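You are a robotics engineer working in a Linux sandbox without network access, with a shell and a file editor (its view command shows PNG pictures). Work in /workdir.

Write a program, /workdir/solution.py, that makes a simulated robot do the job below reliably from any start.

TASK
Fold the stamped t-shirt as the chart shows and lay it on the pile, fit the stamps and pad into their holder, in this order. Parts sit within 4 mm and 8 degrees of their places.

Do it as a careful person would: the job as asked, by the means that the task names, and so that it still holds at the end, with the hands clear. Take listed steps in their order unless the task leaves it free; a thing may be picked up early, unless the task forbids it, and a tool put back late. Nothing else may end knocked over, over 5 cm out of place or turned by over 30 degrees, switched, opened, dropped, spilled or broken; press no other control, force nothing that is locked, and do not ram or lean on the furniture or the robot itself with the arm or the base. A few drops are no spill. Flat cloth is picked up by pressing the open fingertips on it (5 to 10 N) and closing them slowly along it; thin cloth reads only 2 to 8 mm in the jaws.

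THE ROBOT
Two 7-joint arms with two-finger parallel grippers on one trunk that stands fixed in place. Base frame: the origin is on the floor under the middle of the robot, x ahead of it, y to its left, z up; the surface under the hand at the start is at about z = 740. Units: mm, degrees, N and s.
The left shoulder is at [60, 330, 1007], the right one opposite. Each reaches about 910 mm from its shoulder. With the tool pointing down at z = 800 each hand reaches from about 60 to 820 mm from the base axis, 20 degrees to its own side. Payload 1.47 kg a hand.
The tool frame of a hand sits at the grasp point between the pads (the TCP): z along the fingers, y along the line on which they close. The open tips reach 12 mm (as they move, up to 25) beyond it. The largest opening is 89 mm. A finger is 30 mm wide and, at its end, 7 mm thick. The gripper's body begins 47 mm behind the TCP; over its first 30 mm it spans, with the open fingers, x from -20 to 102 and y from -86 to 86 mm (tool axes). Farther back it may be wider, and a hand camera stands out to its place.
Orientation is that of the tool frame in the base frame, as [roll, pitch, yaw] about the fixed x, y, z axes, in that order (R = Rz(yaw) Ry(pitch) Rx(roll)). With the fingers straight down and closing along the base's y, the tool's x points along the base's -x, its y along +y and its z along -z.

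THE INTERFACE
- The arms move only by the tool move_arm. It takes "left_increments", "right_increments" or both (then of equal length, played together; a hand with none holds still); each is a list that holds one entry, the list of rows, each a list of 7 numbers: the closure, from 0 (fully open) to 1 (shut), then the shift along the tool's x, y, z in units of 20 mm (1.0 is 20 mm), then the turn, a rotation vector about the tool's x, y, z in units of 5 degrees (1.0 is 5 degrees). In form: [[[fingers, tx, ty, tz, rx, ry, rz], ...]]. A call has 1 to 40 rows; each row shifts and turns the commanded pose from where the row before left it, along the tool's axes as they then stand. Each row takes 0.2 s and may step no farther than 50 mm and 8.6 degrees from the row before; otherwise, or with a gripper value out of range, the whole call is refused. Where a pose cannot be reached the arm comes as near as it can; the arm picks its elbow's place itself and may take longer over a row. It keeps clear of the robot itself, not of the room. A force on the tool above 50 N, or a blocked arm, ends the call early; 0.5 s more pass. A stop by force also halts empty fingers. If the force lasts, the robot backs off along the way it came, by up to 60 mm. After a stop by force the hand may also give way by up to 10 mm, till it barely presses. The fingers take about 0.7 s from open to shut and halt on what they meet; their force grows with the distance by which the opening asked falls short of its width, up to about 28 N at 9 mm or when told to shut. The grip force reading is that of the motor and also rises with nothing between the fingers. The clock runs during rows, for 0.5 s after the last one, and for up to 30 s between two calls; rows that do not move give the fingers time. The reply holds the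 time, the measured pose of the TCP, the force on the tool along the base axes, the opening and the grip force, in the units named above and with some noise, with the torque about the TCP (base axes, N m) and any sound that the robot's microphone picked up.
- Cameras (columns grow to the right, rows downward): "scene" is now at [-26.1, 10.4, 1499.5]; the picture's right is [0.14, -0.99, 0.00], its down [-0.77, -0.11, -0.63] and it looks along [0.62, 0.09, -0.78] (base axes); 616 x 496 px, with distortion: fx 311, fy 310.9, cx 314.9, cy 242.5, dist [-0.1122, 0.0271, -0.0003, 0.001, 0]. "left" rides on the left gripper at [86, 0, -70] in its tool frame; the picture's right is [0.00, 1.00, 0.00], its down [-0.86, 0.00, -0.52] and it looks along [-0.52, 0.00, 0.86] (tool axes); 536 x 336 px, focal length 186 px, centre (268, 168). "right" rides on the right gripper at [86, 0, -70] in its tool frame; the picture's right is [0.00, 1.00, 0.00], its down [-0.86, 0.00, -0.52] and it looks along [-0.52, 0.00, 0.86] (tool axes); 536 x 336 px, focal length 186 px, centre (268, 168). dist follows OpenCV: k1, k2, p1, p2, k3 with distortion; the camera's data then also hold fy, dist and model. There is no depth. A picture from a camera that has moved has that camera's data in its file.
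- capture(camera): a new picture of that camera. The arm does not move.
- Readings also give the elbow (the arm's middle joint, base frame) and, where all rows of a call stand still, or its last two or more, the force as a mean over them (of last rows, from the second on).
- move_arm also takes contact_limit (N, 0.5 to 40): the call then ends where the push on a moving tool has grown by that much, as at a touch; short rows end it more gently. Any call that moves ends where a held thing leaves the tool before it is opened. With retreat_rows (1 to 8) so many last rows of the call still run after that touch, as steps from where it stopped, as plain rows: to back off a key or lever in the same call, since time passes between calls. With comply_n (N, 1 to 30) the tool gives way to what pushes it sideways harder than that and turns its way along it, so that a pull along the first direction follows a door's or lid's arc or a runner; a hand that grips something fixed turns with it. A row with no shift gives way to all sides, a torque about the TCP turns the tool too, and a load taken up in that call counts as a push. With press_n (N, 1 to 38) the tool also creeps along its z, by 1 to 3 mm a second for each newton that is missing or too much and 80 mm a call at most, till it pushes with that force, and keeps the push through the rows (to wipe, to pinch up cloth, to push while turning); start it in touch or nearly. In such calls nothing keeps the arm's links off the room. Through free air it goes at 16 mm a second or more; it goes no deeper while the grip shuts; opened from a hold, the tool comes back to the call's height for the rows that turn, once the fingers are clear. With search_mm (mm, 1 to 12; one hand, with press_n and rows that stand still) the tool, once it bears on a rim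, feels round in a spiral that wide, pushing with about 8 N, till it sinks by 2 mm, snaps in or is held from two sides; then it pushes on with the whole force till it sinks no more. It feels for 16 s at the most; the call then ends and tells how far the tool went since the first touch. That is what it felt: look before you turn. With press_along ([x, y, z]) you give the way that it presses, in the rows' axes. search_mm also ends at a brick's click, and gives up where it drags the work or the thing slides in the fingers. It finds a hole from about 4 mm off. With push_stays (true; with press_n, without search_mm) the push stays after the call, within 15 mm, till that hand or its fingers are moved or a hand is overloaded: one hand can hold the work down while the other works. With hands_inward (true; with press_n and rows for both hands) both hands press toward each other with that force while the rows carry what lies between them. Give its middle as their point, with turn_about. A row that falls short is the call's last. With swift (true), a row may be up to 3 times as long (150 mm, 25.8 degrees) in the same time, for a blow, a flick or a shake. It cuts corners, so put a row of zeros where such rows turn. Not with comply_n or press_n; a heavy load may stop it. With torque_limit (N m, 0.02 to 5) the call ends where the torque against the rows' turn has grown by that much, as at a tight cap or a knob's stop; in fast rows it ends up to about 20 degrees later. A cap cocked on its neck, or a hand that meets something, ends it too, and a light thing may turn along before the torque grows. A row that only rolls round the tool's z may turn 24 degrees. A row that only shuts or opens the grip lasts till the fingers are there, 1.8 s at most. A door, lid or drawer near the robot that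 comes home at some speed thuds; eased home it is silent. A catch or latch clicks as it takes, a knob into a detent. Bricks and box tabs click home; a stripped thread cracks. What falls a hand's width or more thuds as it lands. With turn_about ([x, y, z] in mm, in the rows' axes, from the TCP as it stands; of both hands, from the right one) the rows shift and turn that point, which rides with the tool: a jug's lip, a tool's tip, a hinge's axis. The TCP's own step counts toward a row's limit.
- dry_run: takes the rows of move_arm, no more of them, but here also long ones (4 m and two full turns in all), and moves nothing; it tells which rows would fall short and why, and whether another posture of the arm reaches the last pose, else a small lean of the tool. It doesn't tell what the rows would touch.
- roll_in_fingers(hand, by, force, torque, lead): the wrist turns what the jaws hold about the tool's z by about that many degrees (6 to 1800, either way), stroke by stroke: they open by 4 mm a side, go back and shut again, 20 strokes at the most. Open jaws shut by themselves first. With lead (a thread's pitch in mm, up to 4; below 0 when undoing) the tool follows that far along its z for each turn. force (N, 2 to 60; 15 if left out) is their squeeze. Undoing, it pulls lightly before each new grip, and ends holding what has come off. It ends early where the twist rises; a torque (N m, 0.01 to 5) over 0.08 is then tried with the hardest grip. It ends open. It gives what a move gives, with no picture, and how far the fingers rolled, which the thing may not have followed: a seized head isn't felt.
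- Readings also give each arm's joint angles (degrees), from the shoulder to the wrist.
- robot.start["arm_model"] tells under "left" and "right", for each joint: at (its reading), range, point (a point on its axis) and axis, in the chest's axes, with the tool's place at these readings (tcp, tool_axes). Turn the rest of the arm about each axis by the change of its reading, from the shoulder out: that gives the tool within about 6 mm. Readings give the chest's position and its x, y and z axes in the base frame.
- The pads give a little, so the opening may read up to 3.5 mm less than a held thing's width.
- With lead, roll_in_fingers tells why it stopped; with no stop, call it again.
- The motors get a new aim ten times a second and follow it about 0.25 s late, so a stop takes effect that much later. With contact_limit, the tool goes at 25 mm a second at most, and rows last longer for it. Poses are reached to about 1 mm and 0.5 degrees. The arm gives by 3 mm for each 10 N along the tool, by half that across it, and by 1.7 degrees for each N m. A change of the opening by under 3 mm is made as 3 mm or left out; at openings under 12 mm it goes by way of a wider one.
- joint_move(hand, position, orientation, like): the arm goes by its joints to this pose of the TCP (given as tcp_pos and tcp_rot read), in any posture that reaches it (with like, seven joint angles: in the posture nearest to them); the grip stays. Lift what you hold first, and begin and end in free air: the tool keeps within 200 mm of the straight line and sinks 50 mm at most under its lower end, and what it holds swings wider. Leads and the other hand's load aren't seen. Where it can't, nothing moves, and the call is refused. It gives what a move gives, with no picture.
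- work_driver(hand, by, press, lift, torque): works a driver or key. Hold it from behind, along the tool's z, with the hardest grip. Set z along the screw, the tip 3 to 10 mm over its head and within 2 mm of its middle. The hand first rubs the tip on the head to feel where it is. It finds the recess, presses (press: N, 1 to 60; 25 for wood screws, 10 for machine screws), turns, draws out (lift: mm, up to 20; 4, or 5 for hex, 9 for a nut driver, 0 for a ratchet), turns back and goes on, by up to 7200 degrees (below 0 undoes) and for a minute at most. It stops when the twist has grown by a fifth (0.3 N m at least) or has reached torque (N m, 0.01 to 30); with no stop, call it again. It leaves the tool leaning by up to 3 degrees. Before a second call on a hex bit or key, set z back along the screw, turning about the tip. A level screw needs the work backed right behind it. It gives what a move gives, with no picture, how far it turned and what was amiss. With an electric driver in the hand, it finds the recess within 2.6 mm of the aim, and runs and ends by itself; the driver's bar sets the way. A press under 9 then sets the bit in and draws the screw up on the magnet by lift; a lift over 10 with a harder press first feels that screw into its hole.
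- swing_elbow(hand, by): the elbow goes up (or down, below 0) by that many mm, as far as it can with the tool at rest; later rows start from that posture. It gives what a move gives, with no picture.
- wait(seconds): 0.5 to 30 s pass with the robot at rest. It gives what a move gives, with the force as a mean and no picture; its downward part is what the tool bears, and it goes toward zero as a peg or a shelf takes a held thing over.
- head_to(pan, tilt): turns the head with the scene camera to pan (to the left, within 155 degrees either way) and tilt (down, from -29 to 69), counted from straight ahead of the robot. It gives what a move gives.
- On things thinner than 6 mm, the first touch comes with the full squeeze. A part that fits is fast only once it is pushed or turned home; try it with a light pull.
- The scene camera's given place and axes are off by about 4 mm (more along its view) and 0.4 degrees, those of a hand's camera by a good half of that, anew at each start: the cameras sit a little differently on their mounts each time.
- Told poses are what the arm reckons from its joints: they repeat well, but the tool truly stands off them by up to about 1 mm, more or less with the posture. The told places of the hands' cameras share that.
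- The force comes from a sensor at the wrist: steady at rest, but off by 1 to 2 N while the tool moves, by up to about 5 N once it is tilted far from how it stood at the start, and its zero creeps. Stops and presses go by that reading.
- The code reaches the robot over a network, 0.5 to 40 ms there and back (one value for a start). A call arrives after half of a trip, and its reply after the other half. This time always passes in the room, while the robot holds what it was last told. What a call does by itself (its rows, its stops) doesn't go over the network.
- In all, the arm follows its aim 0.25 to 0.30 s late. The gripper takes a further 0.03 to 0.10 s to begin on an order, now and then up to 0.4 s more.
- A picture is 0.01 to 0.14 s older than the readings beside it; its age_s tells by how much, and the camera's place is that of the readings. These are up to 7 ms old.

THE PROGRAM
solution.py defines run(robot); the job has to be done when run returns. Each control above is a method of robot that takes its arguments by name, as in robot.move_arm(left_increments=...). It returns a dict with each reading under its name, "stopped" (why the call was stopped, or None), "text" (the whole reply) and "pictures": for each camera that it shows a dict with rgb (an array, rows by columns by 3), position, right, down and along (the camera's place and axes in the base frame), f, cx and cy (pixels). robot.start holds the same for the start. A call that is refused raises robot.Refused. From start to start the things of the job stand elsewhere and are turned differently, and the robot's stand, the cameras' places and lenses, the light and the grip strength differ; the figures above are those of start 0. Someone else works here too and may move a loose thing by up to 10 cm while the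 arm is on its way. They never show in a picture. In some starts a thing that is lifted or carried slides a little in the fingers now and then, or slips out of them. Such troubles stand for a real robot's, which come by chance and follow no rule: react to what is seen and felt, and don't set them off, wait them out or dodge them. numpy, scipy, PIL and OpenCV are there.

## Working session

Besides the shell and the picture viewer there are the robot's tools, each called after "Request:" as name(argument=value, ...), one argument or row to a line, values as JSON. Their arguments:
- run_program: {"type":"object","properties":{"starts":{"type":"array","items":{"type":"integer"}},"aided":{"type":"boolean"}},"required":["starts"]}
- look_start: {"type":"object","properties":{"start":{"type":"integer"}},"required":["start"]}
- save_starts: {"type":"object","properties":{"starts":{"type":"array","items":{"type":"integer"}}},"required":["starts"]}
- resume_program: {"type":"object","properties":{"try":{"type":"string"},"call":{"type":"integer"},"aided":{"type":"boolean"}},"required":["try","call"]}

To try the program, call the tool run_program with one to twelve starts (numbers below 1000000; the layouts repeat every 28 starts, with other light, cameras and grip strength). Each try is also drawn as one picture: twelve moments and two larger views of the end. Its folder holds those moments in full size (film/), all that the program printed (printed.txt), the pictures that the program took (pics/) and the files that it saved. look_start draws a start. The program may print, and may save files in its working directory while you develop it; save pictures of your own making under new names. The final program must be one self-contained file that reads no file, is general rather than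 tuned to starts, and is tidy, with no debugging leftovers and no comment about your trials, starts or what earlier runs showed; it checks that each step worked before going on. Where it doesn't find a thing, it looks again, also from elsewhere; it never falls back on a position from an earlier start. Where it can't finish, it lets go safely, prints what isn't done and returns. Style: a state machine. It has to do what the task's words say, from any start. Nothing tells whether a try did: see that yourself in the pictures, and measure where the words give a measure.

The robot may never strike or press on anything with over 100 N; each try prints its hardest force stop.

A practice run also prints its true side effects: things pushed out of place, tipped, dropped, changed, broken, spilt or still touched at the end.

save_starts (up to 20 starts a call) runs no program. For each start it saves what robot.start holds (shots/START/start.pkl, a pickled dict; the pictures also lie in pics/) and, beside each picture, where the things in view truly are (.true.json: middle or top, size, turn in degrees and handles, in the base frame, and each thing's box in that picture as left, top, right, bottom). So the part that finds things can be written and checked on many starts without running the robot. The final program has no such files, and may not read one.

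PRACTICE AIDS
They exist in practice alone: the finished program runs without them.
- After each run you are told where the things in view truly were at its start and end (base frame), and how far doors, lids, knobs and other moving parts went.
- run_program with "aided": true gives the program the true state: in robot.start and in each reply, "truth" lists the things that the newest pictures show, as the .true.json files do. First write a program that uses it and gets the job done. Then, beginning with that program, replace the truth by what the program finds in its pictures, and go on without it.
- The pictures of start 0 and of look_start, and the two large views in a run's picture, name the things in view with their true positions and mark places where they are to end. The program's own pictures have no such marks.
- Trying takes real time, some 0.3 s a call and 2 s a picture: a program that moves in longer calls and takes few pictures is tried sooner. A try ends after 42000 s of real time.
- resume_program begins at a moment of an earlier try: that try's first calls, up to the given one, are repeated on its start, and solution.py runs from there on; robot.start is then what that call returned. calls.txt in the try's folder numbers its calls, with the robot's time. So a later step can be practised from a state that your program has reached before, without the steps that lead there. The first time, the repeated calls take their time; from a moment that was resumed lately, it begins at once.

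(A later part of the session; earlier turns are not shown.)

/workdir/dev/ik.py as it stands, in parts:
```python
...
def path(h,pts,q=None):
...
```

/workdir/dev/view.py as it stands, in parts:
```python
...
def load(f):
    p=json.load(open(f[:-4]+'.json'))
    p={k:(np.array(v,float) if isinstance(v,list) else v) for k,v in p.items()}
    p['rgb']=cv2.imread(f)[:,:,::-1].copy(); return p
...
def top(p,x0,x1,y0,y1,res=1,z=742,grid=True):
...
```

View /workdir/start0/pics/000_scene.png

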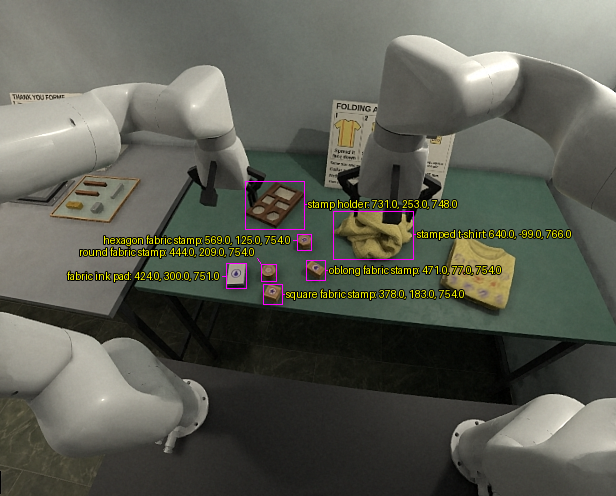

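```bash
cd /workdir && cat dev/view.py tmp/crop.py tmp/pick.py tmp/tile.py dev/fake.py tmp/t.py; cat shots/0/pics/000_scene.true.json | head -c 5000; cat runs/008_start18/log.txt
```

```text
import json, sys, numpy as np, cv2
def load(f):
    p=json.load(open(f[:-4]+'.json'))
    p={k:(np.array(v,float) if isinstance(v,list) else v) for k,v in p.items()}
    p['rgb']=cv2.imread(f)[:,:,::-1].copy(); return p
def proj(p,P):
    d=P-p['position']; z=d@p['along']; x=d@p['right']/z; y=d@p['down']/z
    k=p.get('dist',np.zeros(5)); r2=x*x+y*y; s=1+k[0]*r2+k[1]*r2*r2
    u=x*s+2*k[2]*x*y+k[3]*(r2+2*x*x); v=y*s+k[2]*(r2+2*y*y)+2*k[3]*x*y
    u=u*p['f']+p['cx']; v=v*p.get('fy',p['f'])+p['cy']
    return np.where(z<1,-1,u),v
def top(p,x0,x1,y0,y1,res=1,z=742,grid=True):
    X,Y=np.meshgrid(np.arange(x1,x0,-res),np.arange(y1,y0,-res),indexing='ij')
    u,v=proj(p,np.stack([X,Y,X*0+z],-1).astype(float))
    o=cv2.remap(p['rgb'][:,:,::-1].copy(),u.astype('f'),v.astype('f'),cv2.INTER_CUBIC)
    o=np.clip(o*(230/np.percentile(o,99.5)),0,255).astype(np.uint8)
    if grid:
        for x in range(-(-x0//100)*100,x1,100):
            cv2.putText(o,str(x),(0,int((x1-x)/res)),0,0.35,(0,0,255),1)
            for y in range(-(-y0//100)*100,y1,100):
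                cv2.circle(o,(int((y1-y)/res),int((x1-x)/res)),1,(0,0,255),-1)
        for y in range(-(-y0//100)*100,y1,100): cv2.putText(o,str(y),(int((y1-y)/res)-10,o.shape[0]-3),0,0.35,(0,0,255),1)
    return o
if __name__=='__main__':
    x0,x1,y0,y1=map(int,sys.argv[1].split(',')); res=float(sys.argv[2]); cols=int(sys.argv[3])
    ims=[]
    for f in sys.argv[4:]:
        o=top(load(f),x0,x1,y0,y1,res); cv2.putText(o,f.split('/')[-3]+' '+f.split('/')[-1][:-4],(30,12),0,0.45,(255,255,255),1); ims.append(o)
    while len(ims)%cols: ims.append(ims[0]*0)
    cv2.imwrite('/workdir/tmp/a.png',np.vstack([np.hstack(ims[i:i+cols]) for i in range(0,len(ims),cols)]))
import sys, cv2, numpy as np
sys.path.insert(0,'/workdir/dev'); from view import *
# crop.py x,y,z halfsize_mm outpx cols files
P=np.array([list(map(float,sys.argv[1].split(',')))]); hs=float(sys.argv[2]); n=int(sys.argv[3]); cols=int(sys.argv[4]); ims=[]
for f in sys.argv[5:]:
    p=load(f); u,v=proj(p,P); r=hs*p['f']/((P[0]-p['position'])@p['along'])
    M=np.array([[n/2/r,0,n/2-u[0]*n/2/r],[0,n/2/r,n/2-v[0]*n/2/r]])
    o=cv2.warpAffine(p['rgb'][:,:,::-1].copy(),M,(n,n),flags=cv2.INTER_CUBIC)
    o=np.clip(o*(235/np.percentile(o,99.5)),0,255).astype(np.uint8)
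    cv2.putText(o,f.split('/')[-3]+' '+f.split('/')[-1][:-4],(5,12),0,0.4,(0,0,255),1); ims.append(o)
while len(ims)%cols: ims.append(ims[0]*0)
cv2.imwrite('/workdir/tmp/a.png',np.vstack([np.hstack(ims[i:i+cols]) for i in range(0,len(ims),cols)]))
import sys,glob
run,tags=sys.argv[1],sys.argv[2].split(',')
for s in sys.argv[3].split(','):
    d=f'runs/{run}_start{s}'
    L=[l.split()[0] for l in open(d+'/log.txt') if not l.startswith(' ')]
    P=[p for p in sorted(glob.glob(d+'/pics/*.png')) if '/000_' not in p]
    for t,p in zip(L,P):
        if t in tags: print(p)
import sys, cv2, numpy as np
out, sc, cols = sys.argv[1], float(sys.argv[2]), int(sys.argv[3])
ims=[cv2.resize(cv2.imread(f),None,fx=sc,fy=sc,interpolation=cv2.INTER_CUBIC if sc>1 else cv2.INTER_AREA) for f in sys.argv[4:]]
H=max(i.shape[0] for i in ims); W=max(i.shape[1] for i in ims)
rows=(len(ims)+cols-1)//cols
o=np.zeros((rows*H,cols*W,3),np.uint8)
for k,i in enumerate(ims):
    i=i.copy(); cv2.putText(i,sys.argv[4+k].split('/')[-1][:-4],(5,15),0,0.5,(0,0,255),1)
    o[k//cols*H:k//cols*H+i.shape[0],k%cols*W:k%cols*W+i.shape[1]]=i
cv2.imwrite(out,o)
"""Kinematic stand-in for the robot: checks row limits, reach (own IK) and that the code runs."""
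import sys, pickle, json, numpy as np, runpy
sys.path.insert(0,'/workdir/dev')
from scipy.spatial.transform import Rotation as Rot
import ik
class Refused(Exception): pass
class Fake:
    Refused=Refused
    def __init__(s,start,truths=None):
        s.start=pickle.load(open(f'/workdir/shots/{start}/start.pkl','rb'))
        s.start['truth']=json.load(open(f'/workdir/shots/{start}/pics/000_scene.true.json'))['things']
        s.st=dict(s.start); s.n=0; s.truths=truths
        s.q={h:np.array(s.start[h+'_joint angles']) for h in ('left','right')}
    def move_arm(s,**kw):
        s.n+=1; s.st=dict(s.st); nr=0
        for h in ('left','right'):
            if h+'_increments' not in kw: continue
            p=np.array(s.st[h+'_tcp_pos'],float); R=Rot.from_euler('xyz',s.st[h+'_tcp_rot'],degrees=True).as_matrix()
            rows=kw[h+'_increments'][0]; assert 1<=len(rows)<=40; nr=len(rows); worst=(0,0); k=3 if kw.get('swift') else 1
            for r in rows:
                assert 0<=r[0]<=1 and np.linalg.norm(r[1:4])*20<=50*k and np.linalg.norm(r[4:])*5<=(24 if abs(r[4])+abs(r[5])<1e-6 else 8.6*k),r
                p=p+R@np.array(r[1:4])*20; R=R@Rot.from_rotvec(np.array(r[4:])*5,degrees=True).as_matrix()
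                s.q[h],a,b=ik.ik(h,p,R,s.q[h]); 
                if a+b>worst[0]+worst[1]: worst=(a,b,p.round(),s.q[h].round())
            if worst[0]>3 or worst[1]>2: print('  call',s.n,h,'short',worst)
            s.st[h+'_tcp_pos']=p.tolist(); s.st[h+'_tcp_rot']=Rot.from_matrix(R).as_euler('xyz',degrees=True).tolist()
            s.st[h+'_opening']=max(4,88.7*(1-rows[-1][0])); s.st[h+'_joint angles']=s.q[h].tolist()
        s.st['t']=round(s.st['t']+0.2*nr+0.5,1)
        return s.st
    def capture(s,camera):
        s.n+=1
        return {'truth':s.truths(s),'pictures':{camera:s.start['pictures'][camera]}}
import sys,os; sys.path.insert(0,'/workdir/dev'); os.chdir('/tmp')
from fake import *
def tr(s):
    if s.st['t']<15: oc=[[485,-331,744],[391,-91,742],[509,-39,743],[481,-325,992]]; n=[0,0,0]
    elif s.st['t']<32: oc=[[476,-377,742],[403,-75,744],[733,29,745],[721,-367,748]]; n=[636,-193,742]
    else: oc=[[312,-315,742],[312,-5,742],[662,75,742],[662,-395,742]]; n=[735,-160,742]
    return [{'name':'stamped t-shirt','own_corners':oc,'neck':n}]
for st in (18,130,326):
    if os.path.exists('log.txt'): os.remove('log.txt')
    print(st); runpy.run_path('/workdir/solution.py')['run'](Fake(st,tr))
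print(''.join(l[:100].rstrip()+'\n' for l in open('log.txt')))
{"time_s": 0.0, "things": [{"name": "stamped t-shirt", "centre": [640.0, -99.0, 766.0], "corners": [[538.0, -41.0, 745.0], [562.0, -163.0, 771.0], [718.0, -209.0, 747.0], [696.0, 1.0, 748.0]], "top_z": 813.0, "own_corners": [[656.0, -109.0, 741.0], [634.0, -46.0, 741.0], [620.0, -6.0, 745.0], [689.0, -185.0, 741.0]], "lies_open": 0.24, "neck": [663.0, 13.0, 741.0], "box": [333, 211, 413, 259]}, {"name": "stamp holder", "centre": [731.0, 253.0, 748.0], "size": [180.0, 124.0, 17.0], "yaw": -22.0, "tilt": 0, "foot_top_z": [740.0, 757.0], "box": [245, 181, 304, 229]}, {"name": "round fabric stamp", "centre": [444.0, 209.0, 754.0], "size": [40.0, 40.0, 28.0], "yaw": 49.0, "tilt": 0, "foot_top_z": [740.0, 768.0], "box": [261, 264, 276, 281]}, {"name": "square fabric stamp", "centre": [378.0, 183.0, 754.0], "size": [37.0, 37.0, 28.0], "yaw": -101.0, "tilt": 0, "foot_top_z": [740.0, 768.0], "box": [263, 284, 282, 304]}, {"name": "hexagon fabric stamp", "centre": [569.0, 125.0, 754.0], "size": [39.0, 45.0, 28.0], "yaw": 145.0, "tilt": 0, "foot_top_z": [740.0, 768.0], "box": [297, 234, 311, 250]}, {"name": "oblong fabric stamp", "centre": [471.0, 77.0, 754.0], "size": [28.0, 50.0, 28.0], "yaw": 151.0, "tilt": 0, "foot_top_z": [740.0, 768.0], "box": [306, 260, 325, 280]}, {"name": "fabric ink pad", "centre": [424.0, 300.0, 751.0], "size": [48.0, 70.0, 22.0], "yaw": -80.0, "tilt": 0, "foot_top_z": [740.0, 762.0], "box": [226, 263, 246, 288]}]}rope t18.6 real828 l[400, 150, 950] o44.7 F-0.1 r[479, -328, 1021] o8.1 F-0.1 | [[476, -309, 742], [443, -68, 742], [508, -42, 748], [479, -320, 998]] n[489.0, -269.0, 781.0] top1024.0 open0.23 c[[402, -101, 753], [475, -352, 1005], [479, -351, 1015], [501, -34, 745]]
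both t26.6 real1151 l[328, 48, 1167] o3.1 F-0.5 r[330, -366, 1170] o8.1 F-0.5 | [[316, -373, 889], [292, -87, 823], [329, 45, 1151], [330, -357, 1147]] n[369.0, -177.0, 1031.0] top1173.0 open0.22 c[[328, 56, 1150], [326, -389, 1154], [330, -389, 1164], [328, 56, 1150]]
laid t36.3 real1383 l[380, 229, 900] o40.0 F0.1 r[379, -559, 900] o39.5 F0.1 | [[443, -378, 742], [391, -84, 749], [718, 39, 742], [693, -365, 752]] n[652.0, -169.0, 742.0] top781.0 open0.69 c[[387, -77, 742], [435, -372, 746], [708, -396, 751], [716, 49, 743]]
hem t42.0 real1508 l[418, -100, 765] o3.6 F6.6 r[462, -356, 767] o4.4 F7.3 | [[464, -372, 742], [409, -83, 754], [718, 39, 742], [693, -365, 752]] n[652.0, -169.0, 742.0] top781.0 open0.65 c[[412, -67, 750], [460, -369, 740], [707, -396, 751], [716, 48, 743]]
hang t45.5 real1629 l[730, -15, 1203] o3.6 F0.1 r[734, -296, 1207] o3.9 F-0.2 | [[746, -308, 1183], [733, -1, 1186], [750, 18, 854], [783, -332, 870]] n[796.0, -143.0, 798.0] top1205.0 open0.18 c[[739, 19, 863], [775, -345, 871], [835, -310, 857], [804, -5, 854]]
flat t54.4 real1798 l[379, 230, 901] o40.3 F0.3 r[380, -560, 900] o40.0 F-0.1 | [[319, -308, 742], [313, 0, 751], [609, 19, 741], [610, -318, 743]] n[727.0, -154.0, 743.0] top773.0 open0.88 c[[313, 0, 751], [316, -306, 750], [670, -331, 753], [686, 0, 752]]
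  L 411 sleeves [(173, 293), (-164, 294)]
side-grip t62.9 real1933 l[594, -6, 768] o4.7 F6.8 r[335, -21, 767] o3.1 F7.2 | [[315, -307, 742], [316, -20, 751], [606, 2, 742], [610, -318, 743]] n[727.0, -154.0, 742.0] top769.0 open0.86 c[[311, -23, 743], [315, -307, 742], [670, -331, 753], [672, 12, 755]]
side-held t65.9 real2063 l[588, -120, 774] o4.4 F2.4 r[331, -106, 775] o3.1 F1.2 | [[316, -309, 742], [311, -105, 759], [600, -111, 749], [610, -318, 743]] n[726.0, -154.0, 742.0] top785.0 open0.7 c[[302, -79, 742], [316, -309, 742], [670, -331, 754], [714, -67, 755]]
side t71.2 real2137 l[379, 230, 901] o29.6 F-0.4 r[379, -560, 902] o30.4 F-0.5 | [[318, -310, 742], [311, -123, 753], [602, -107, 767], [610, -318, 742]] n[726.0, -150.0, 742.0] top781.0 open0.71 c[[302, -73, 743], [318, -310, 742], [670, -327, 756], [717, -62, 755]]
side-grip t79.7 real2265 l[340, -289, 765] o2.9 F5.5 r[595, -293, 768] o6.5 F7.1 | [[320, -293, 741], [311, -128, 752], [602, -110, 767], [616, -294, 745]] n[726.0, -150.0, 742.0] top781.0 open0.67 c[[301, -78, 744], [311, -292, 741], [671, -314, 756], [716, -62, 756]]
side-held t82.6 real2385 l[338, -202, 774] o2.9 F0.9 r[590, -197, 775] o6.5 F2.0 | [[318, -203, 749], [311, -127, 751], [602, -109, 767], [610, -198, 752]] n[726.0, -150.0, 742.0] top790.0 open0.51 c[[302, -77, 743], [309, -238, 758], [707, -230, 756], [715, -62, 756]]
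side t88.5 real2453 l[380, 230, 901] o29.6 F0.2 r[380, -561, 900] o30.4 F-0.2 | [[315, -208, 753], [311, -127, 751], [602, -110, 767], [608, -202, 755]] n[726.0, -150.0, 742.0] top792.0 open0.52 c[[302, -77, 743], [309, -252, 751], [708, -232, 754], [715, -62, 756]]
half-grip t97.6 real2558 l[340, -88, 768] o5.2 F6.0 r[340, -222, 771] o6.0 F8.5 | [[338, -207, 759], [326, -123, 764], [601, -110, 767], [608, -202, 755]] n[726.0, -150.0, 742.0] top792.0 open0.48 c[[342, -69, 751], [333, -249, 753], [708, -232, 754], [715, -63, 756]]
half-held t100.8 real2683 l[706, -77, 781] o5.2 F1.3 r[710, -227, 784] o5.2 F0.8 | [[709, -213, 773], [696, -116, 781], [620, -111, 765], [612, -203, 754]] n[728.0, -150.0, 742.0] top787.0 open0.24 c[[538, -72, 759], [551, -246, 767], [711, -255, 761], [718, -63, 742]]
half t107.0 real2756 l[381, 231, 899] o29.9 F-0.1 r[381, -561, 900] o29.9 F-0.1 | [[755, -209, 743], [759, -125, 742], [617, -112, 764], [611, -202, 754]] n[726.0, -150.0, 742.0] top779.0 open0.27 c[[537, -72, 757], [549, -246, 766], [750, -252, 747], [753, -70, 750]]
carry-grip t115.0 real2900 l[381, 231, 899] o29.9 F-0.1 r[701, -153, 770] o3.1 F5.4 | [[753, -194, 742], [753, -135, 742], [622, -112, 763], [613, -201, 754]] n[717.0, -152.0, 741.0] top779.0 open0.25 c[[543, -73, 751], [553, -241, 754], [760, -231, 750], [760, -91, 749]]
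carry-hang t119.1 real3027 l[381, 231, 899] o29.9 F0.0 r[508, -154, 1036] o3.1 F-0.3 | [[560, -141, 904], [525, -159, 915], [583, -109, 773], [576, -195, 765]] n[684.0, -147.0, 742.0] top1033.0 open0.23 c[[510, -77, 840], [512, -234, 833], [675, -234, 746], [673, -56, 748]]
carry-over t124.5 real3237 l[381, 231, 899] o29.9 F0.1 r[425, -619, 1033] o3.1 F-0.4 | [[434, -653, 904], [441, -607, 919], [405, -460, 791], [463, -492, 794]] n[456.0, -387.0, 742.0] top1030.0 open0.21 c[[364, -406, 749], [400, -652, 879], [466, -647, 905], [511, -388, 742]]
carry-down t127.9 real3380 l[381, 231, 899] o29.9 F0.0 r[590, -529, 822] o3.1 F0.0 | [[530, -607, 824], [521, -588, 802], [395, -459, 778], [458, -488, 792]] n[453.0, -388.0, 742.0] top846.0 open0.25 c[[359, -401, 749], [528, -632, 788], [609, -567, 803], [509, -389, 742]]
done t129.9 real3447 l[381, 231, 899] o29.9 F-0.1 r[590, -529, 992] o44.7 F0.2 | [[525, -616, 817], [516, -593, 803], [394, -460, 777], [457, -488, 792]] n[453.0, -388.0, 742.0] top842.0 open0.26 c[[359, -401, 749], [496, -631, 802], [608, -547, 808], [509, -389, 742]]
end t132.7 real3465 l[381, 231, 899] o29.9 F-0.3 r[301, -649, 1000] o44.7 F0.0 | [[525, -616, 817], [516, -593, 803], [394, -460, 777], [457, -488, 792]] n[453.0, -388.0, 742.0] top842.0 open0.26 c[[359, -401, 749], [496, -630, 802], [608, -547, 808], [509, -389, 742]]
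```

```bash
cd /workdir && python tmp/crop.py 560,-160,745 290 400 4 $(python tmp/pick.py 008 flat,half-grip,half-held,half 18,102,242) && cp tmp/a.png tmp/b.png; python tmp/tile.py tmp/c.png 2 1 runs/004_start1/pics/010_right.png; ls runs/004_start1/pics
```

```text
000_left.json
000_left.png
000_right.json
000_right.png
000_scene.json
000_scene.png
002_right.json
002_right.png
005_right.json
005_right.png
007_right.json
007_right.png
010_right.json
010_right.png
012_left.json
012_left.png
015_left.json
015_left.png
017_scene.json
017_scene.png
```

View /workdir/tmp/b.png

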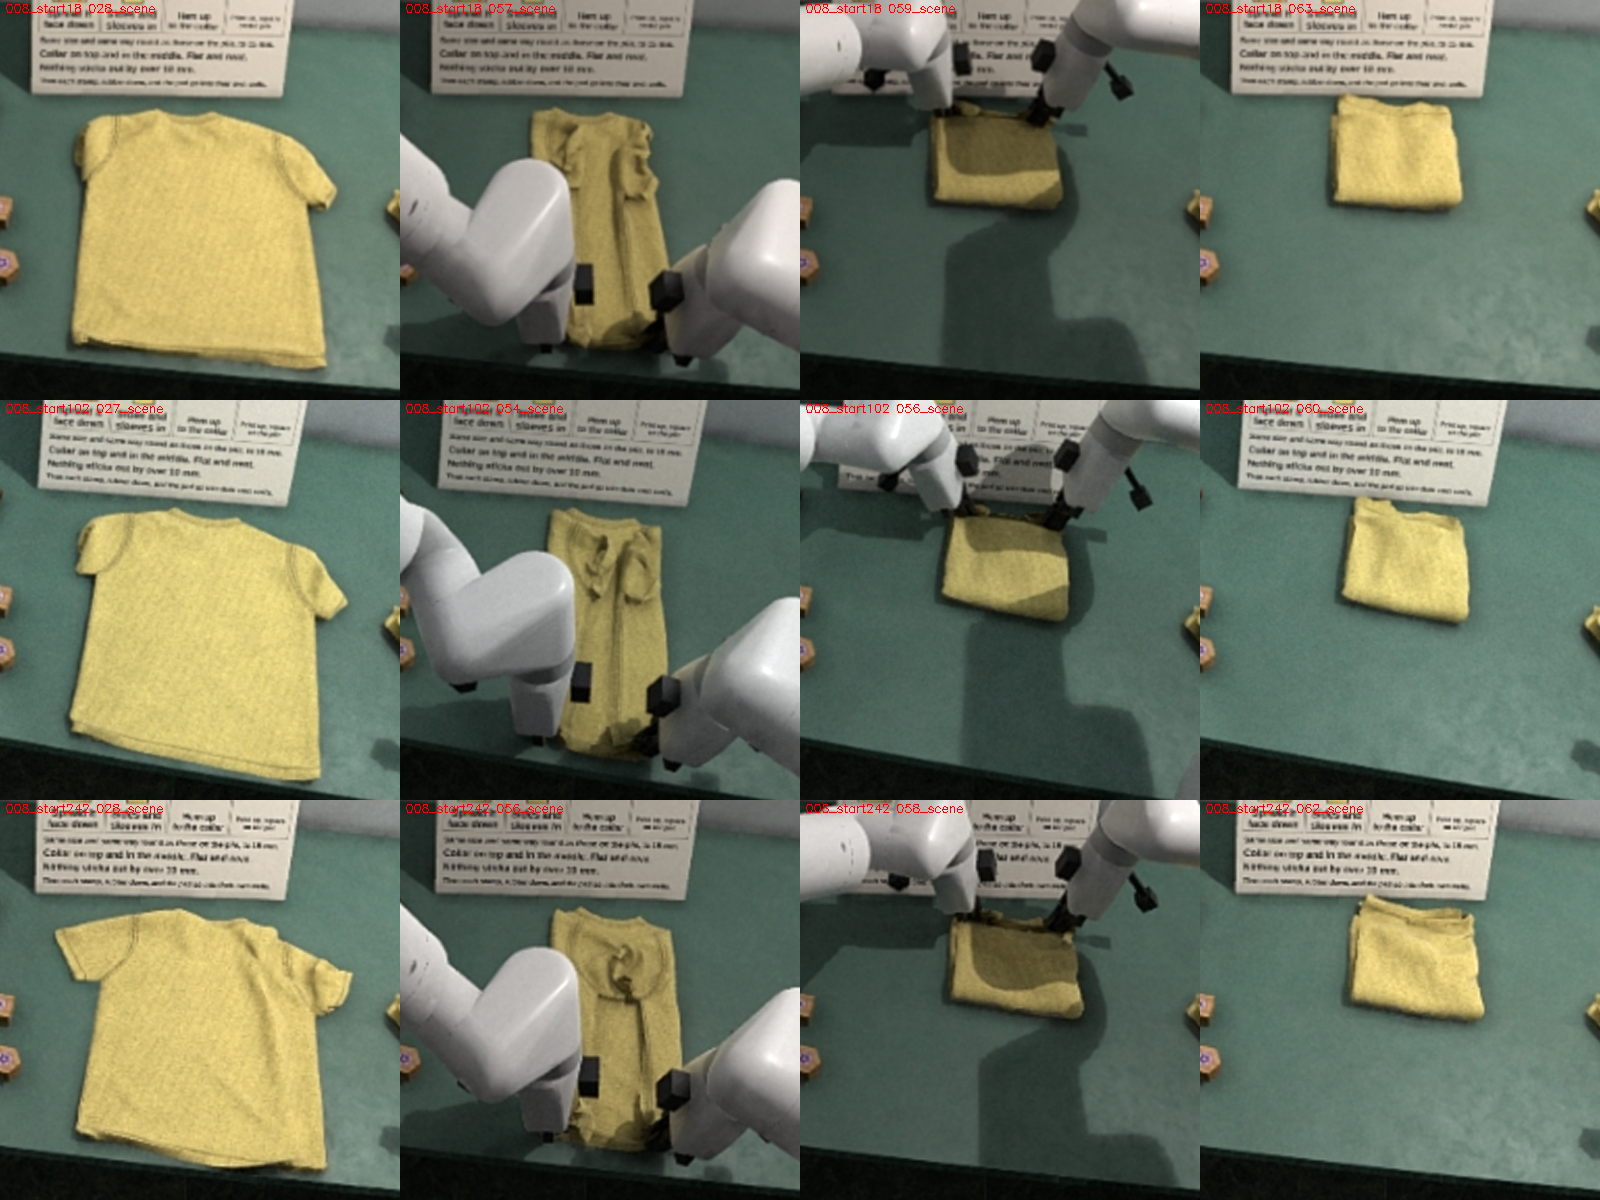

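View /workdir/tmp/c.png

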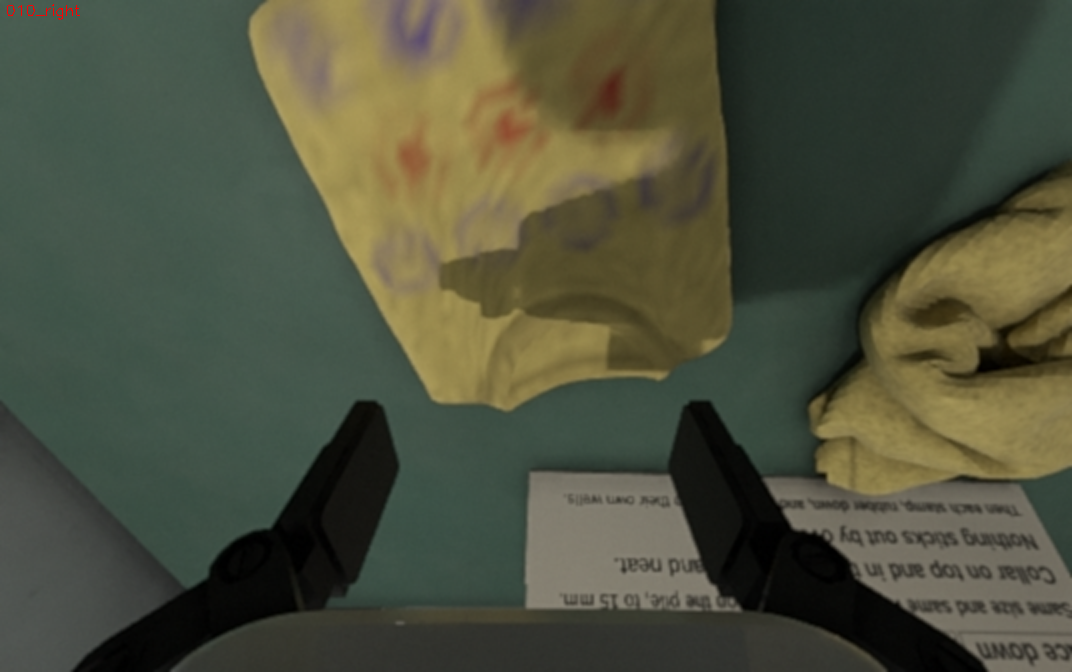

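```bash
cd /workdir
cat > tmp/lay.py <<'EOF'
import sys,json; sys.path.insert(0,'/workdir/dev')
from view import *
ims=[]
for s in map(int,sys.argv[1].split(',')):
    p=load(f'shots/{s}/pics/000_scene.png')
    o=top(p,100,1100,-1300,700,res=3.8)
    cv2.putText(o,str(s),(30,15),0,0.6,(255,255,255),2)
    for sh,col in (((60,330),(255,128,0)),((60,-330),(0,128,255))):
        cv2.circle(o,(int((700-sh[1])/3.8),int((1100-sh[0])/3.8)),int(840/3.8),col,1)
    ims.append(o)
while len(ims)%3: ims.append(ims[0]*0)
cv2.imwrite('tmp/a.png',np.vstack([np.hstack(ims[i:i+3]) for i in range(0,len(ims),3)]))
EOF
python tmp/lay.py 0,1,2,3,4,5,6,7,8,9,10,11,12,13,14 && cp tmp/a.png tmp/b.png && python tmp/lay.py 15,16,17,18,19,20,21,22,23,24,25,26,27
```

```text
(no output)
```

View /workdir/tmp/b.png

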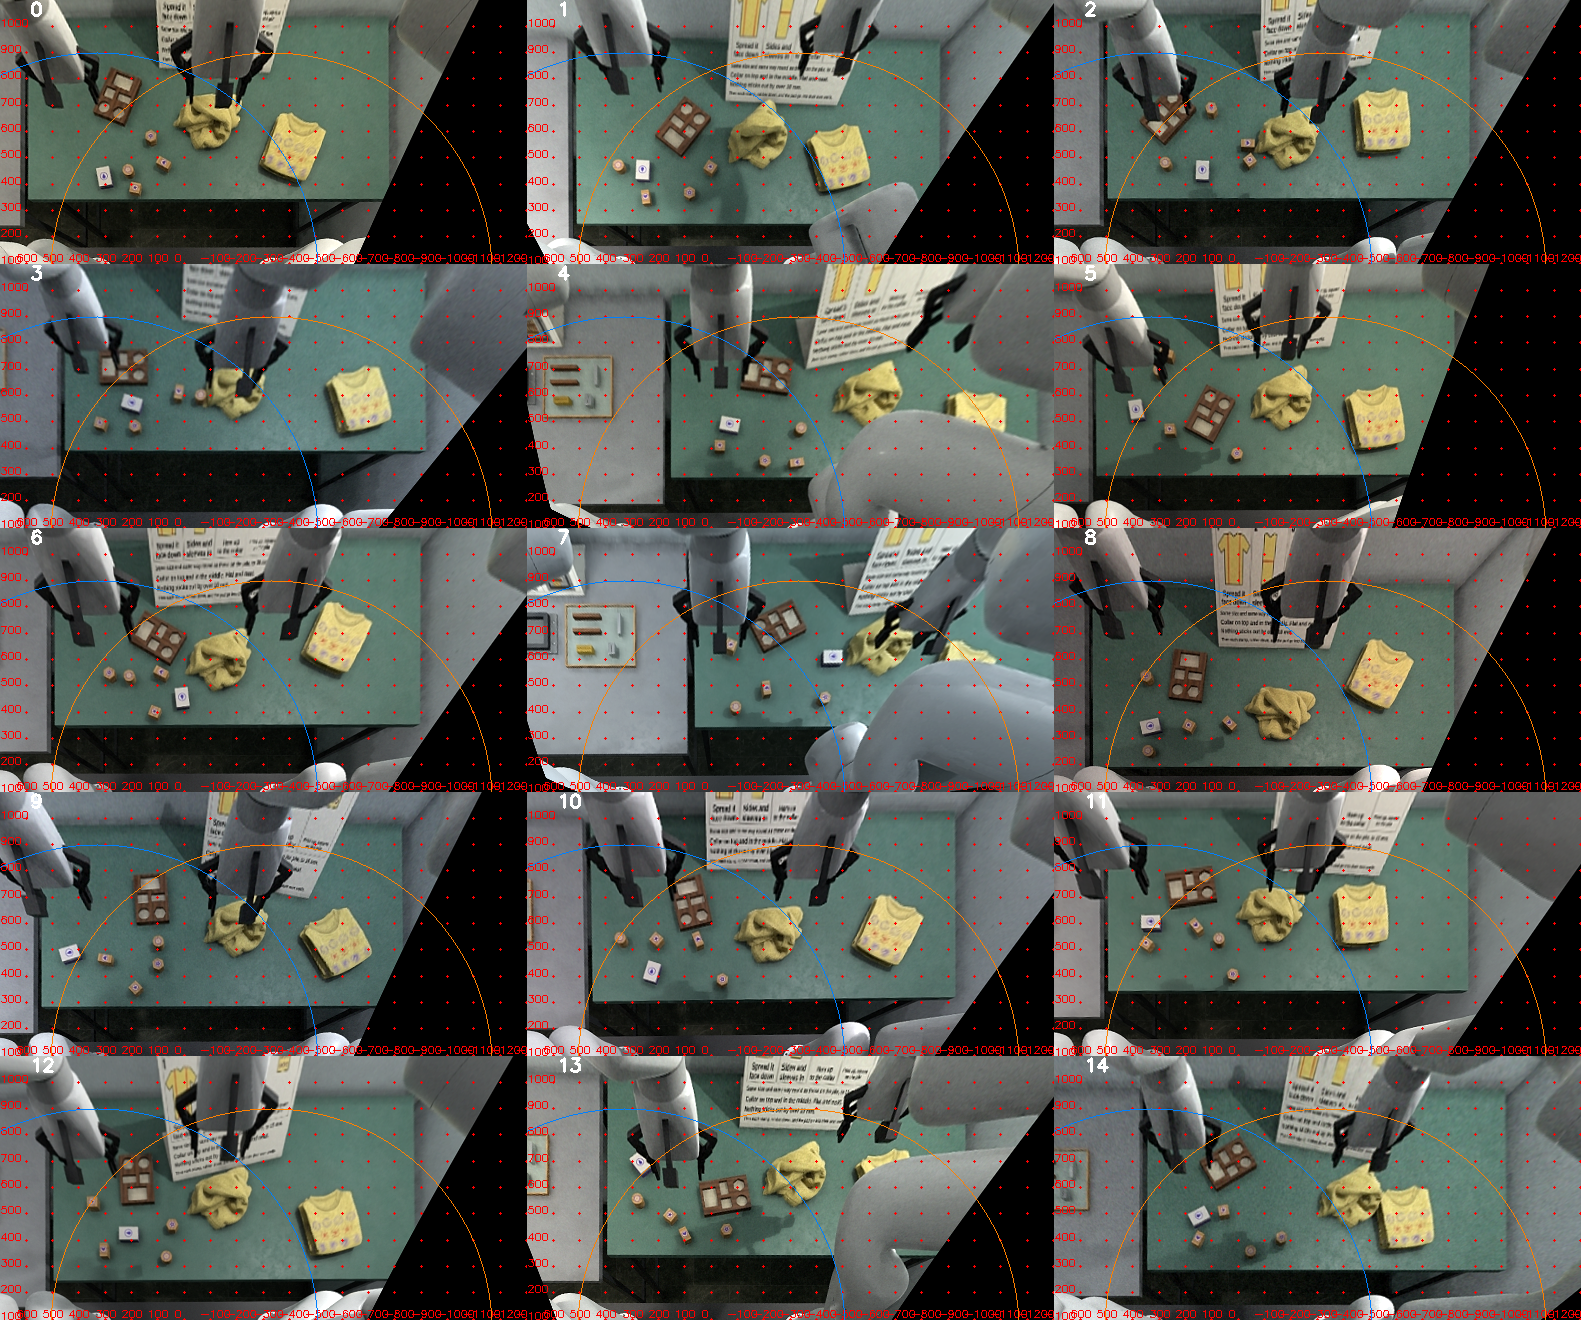

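View /workdir/tmp/a.png

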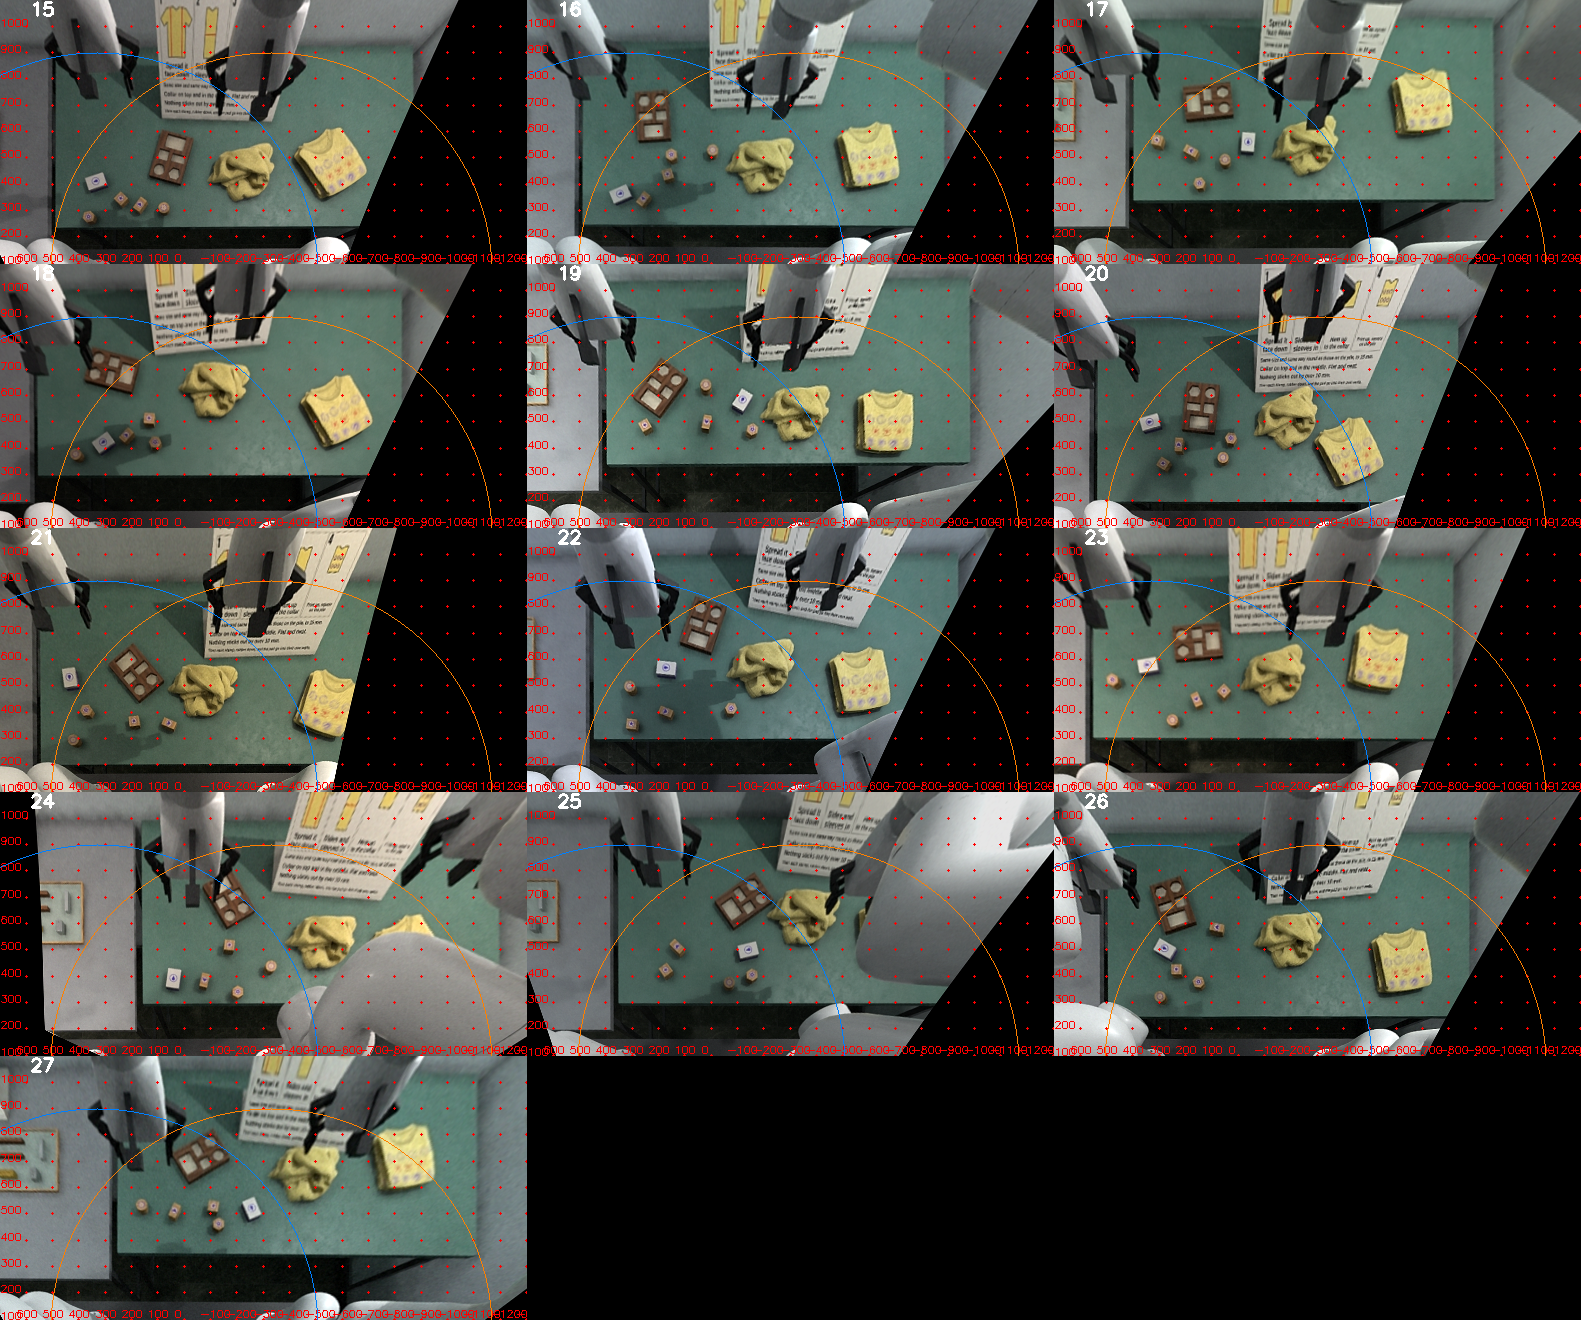

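```bash
cd /workdir && cat dev/e5.py; cat runs/009_start18/printed.txt | tail -20; python tmp/tile.py tmp/c.png 2 1 runs/004_start1/pics/012_left.png runs/004_start1/pics/015_left.png; cat runs/004_start1/pics/012_left.json; python -c "
import json
for t in json.load(open('shots/18/pics/000_scene.true.json'))['things']: print(t)
for t in json.load(open('shots/1/pics/000_scene.true.json'))['things']: print(t)"
```

```text
def run(robot):
    A = Arms(robot); G = dict(step=48, turn=8.3)
    A.go(right=[W('right', [460, -420, 1000], -61, 0, cl(70)), W('right', [470, -440, 790], -61, 0)], left=[W('left', [560, 290, 1000], 90, 0, 1.0), W('left', [560, 290, 771], 90)], **G)
    A.go(right=W('right', [470, -440, 769], -61), **G); A.say()
    A.go(right=W('right', [499, -492, 769], -61), contact_limit=12); A.say()
    A.go(left=W('left', [640, 290, 771], 90), contact_limit=12); A.say()
    A.go(right=W('right', [460, -420, 1000], -61), left=W('left', [560, 290, 1000], 90), **G)
 t 4.7 | l [560.2, 289.9, 770.7] [179.9, -0.2, -90.1] F[-0.1, 0.1, 0.0] o0.0 g21.6 | r [470.2, -439.0, 768.9] [179.9, -0.1, 119.0] F[0.3, -0.4, 0.0] o69.9 g0.1
 t 7.7 | l [560.3, 290.0, 770.7] [179.9, -0.2, -90.1] F[-0.2, 0.1, 0.0] o0.0 g22.7 | r [498.9, -492.6, 769.1] [-179.9, 0.2, 119.0] F[0.1, 0.2, -0.5] o69.9 g0.1
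 t 11.4 | l [639.3, 289.2, 771.7] [179.9, 0.3, -90.1] F[-2.5, -0.1, 3.7] o0.0 g22.9 | r [499.0, -492.5, 769.2] [-179.9, 0.3, 119.1] F[0.3, -0.3, -0.1] o69.9 g0.0
{"position": [553.3, 98.3, 921.1], "right": [0.0014, 1.0, 0.0002], "down": [0.8559, -0.0014, 0.5172], "along": [0.5172, -0.0006, -0.8559], "f": 186.2, "cx": 268.0, "cy": 168.0, "age_s": 0.04}{'name': 'stamped t-shirt', 'centre': [615.0, -123.0, 766.0], 'corners': [[530.0, -177.0, 771.0], [679.0, -242.0, 747.0], [682.0, -31.0, 748.0], [521.0, -53.0, 745.0]], 'top_z': 813.0, 'own_corners': [[629.0, -135.0, 741.0], [616.0, -70.0, 741.0], [607.0, -29.0, 745.0], [653.0, -214.0, 741.0]], 'lies_open': 0.24, 'neck': [652.0, -14.0, 741.0], 'box': [335, 227, 423, 282]}
{'name': 'stamp holder', 'centre': [682.0, 264.0, 748.0], 'size': [180.0, 124.0, 17.0], 'yaw': -105.0, 'tilt': 0, 'foot_top_z': [740.0, 757.0], 'box': [226, 204, 294, 249]}
{'name': 'round fabric stamp', 'centre': [364.0, 393.0, 754.0], 'size': [40.0, 40.0, 28.0], 'yaw': -43.0, 'tilt': 0, 'foot_top_z': [740.0, 768.0], 'box': [177, 297, 195, 315]}
{'name': 'square fabric stamp', 'centre': [495.0, 125.0, 754.0], 'size': [37.0, 37.0, 28.0], 'yaw': 86.0, 'tilt': 0, 'foot_top_z': [740.0, 768.0], 'box': [286, 268, 302, 285]}
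{'name': 'hexagon fabric stamp', 'centre': [408.0, 104.0, 754.0], 'size': [39.0, 45.0, 28.0], 'yaw': -127.0, 'tilt': 0, 'foot_top_z': [740.0, 768.0], 'box': [289, 295, 306, 314]}
{'name': 'oblong fabric stamp', 'centre': [434.0, 208.0, 754.0], 'size': [28.0, 50.0, 28.0], 'yaw': 48.0, 'tilt': 0, 'foot_top_z': [740.0, 768.0], 'box': [249, 281, 270, 303]}
{'name': 'fabric ink pad', 'centre': [411.0, 295.0, 751.0], 'size': [48.0, 70.0, 22.0], 'yaw': 36.0, 'tilt': 0, 'foot_top_z': [740.0, 762.0], 'box': [210, 283, 242, 311]}
{'name': 'folding chart', 'centre': [864.0, -94.0, 873.0], 'size': [420.0, 193.0, 265.0], 'yaw': -84.0, 'tilt': 0, 'foot_top_z': [740.0, 1005.0], 'box': [312, 120, 450, 219]}
{'name': 'stamped t-shirt', 'centre': [570.0, -185.0, 766.0], 'corners': [[454.0, -198.0, 745.0], [545.0, -282.0, 771.0], [698.0, -227.0, 747.0], [556.0, -71.0, 748.0]], 'top_z': 813.0, 'own_corners': [[589.0, -183.0, 741.0], [535.0, -145.0, 741.0], [500.0, -121.0, 745.0], [661.0, -224.0, 741.0]], 'lies_open': 0.24, 'neck': [523.0, -80.0, 741.0], 'box': [326, 226, 407, 299]}
{'name': 'stamp holder', 'centre': [605.0, 97.0, 748.0], 'size': [180.0, 124.0, 17.0], 'yaw': 142.0, 'tilt': 0, 'foot_top_z': [740.0, 757.0], 'box': [225, 226, 302, 291]}
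{'name': 'round fabric stamp', 'centre': [451.0, 331.0, 754.0], 'size': [40.0, 40.0, 28.0], 'yaw': 98.0, 'tilt': 0, 'foot_top_z': [740.0, 768.0], 'box': [158, 295, 177, 315]}
{'name': 'square fabric stamp', 'centre': [446.0, -4.0, 754.0], 'size': [37.0, 37.0, 28.0], 'yaw': 147.0, 'tilt': 0, 'foot_top_z': [740.0, 768.0], 'box': [293, 292, 313, 314]}
{'name': 'hexagon fabric stamp', 'centre': [352.0, 72.0, 754.0], 'size': [39.0, 45.0, 28.0], 'yaw': -92.0, 'tilt': 0, 'foot_top_z': [740.0, 768.0], 'box': [260, 328, 280, 350]}
{'name': 'oblong fabric stamp', 'centre': [336.0, 232.0, 754.0], 'size': [28.0, 50.0, 28.0], 'yaw': -83.0, 'tilt': 0, 'foot_top_z': [740.0, 768.0], 'box': [192, 335, 208, 361]}
{'name': 'fabric ink pad', 'centre': [438.0, 244.0, 751.0], 'size': [48.0, 70.0, 22.0], 'yaw': 87.0, 'tilt': 0, 'foot_top_z': [740.0, 762.0], 'box': [188, 296, 215, 325]}
{'name': 'folding chart', 'centre': [797.0, -275.0, 873.0], 'size': [420.0, 193.0, 265.0], 'yaw': -92.0, 'tilt': 0, 'foot_top_z': [740.0, 1005.0], 'box': [319, 123, 470, 230]}
{'name': 'folded t-shirt', 'centre': [483.0, -477.0, 771.0], 'size': [189.0, 229.0, 21.0], 'yaw': -75.0, 'tilt': 0, 'foot_top_z': [761.0, 782.0], 'box': [438, 245, 535, 323]}
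{'name': 'folded t-shirt', 'centre': [493.0, -465.0, 750.0], 'size': [189.0, 229.0, 21.0], 'yaw': -77.0, 'tilt': 0, 'foot_top_z': [738.0, 762.0], 'box': [433, 256, 526, 325]}
```

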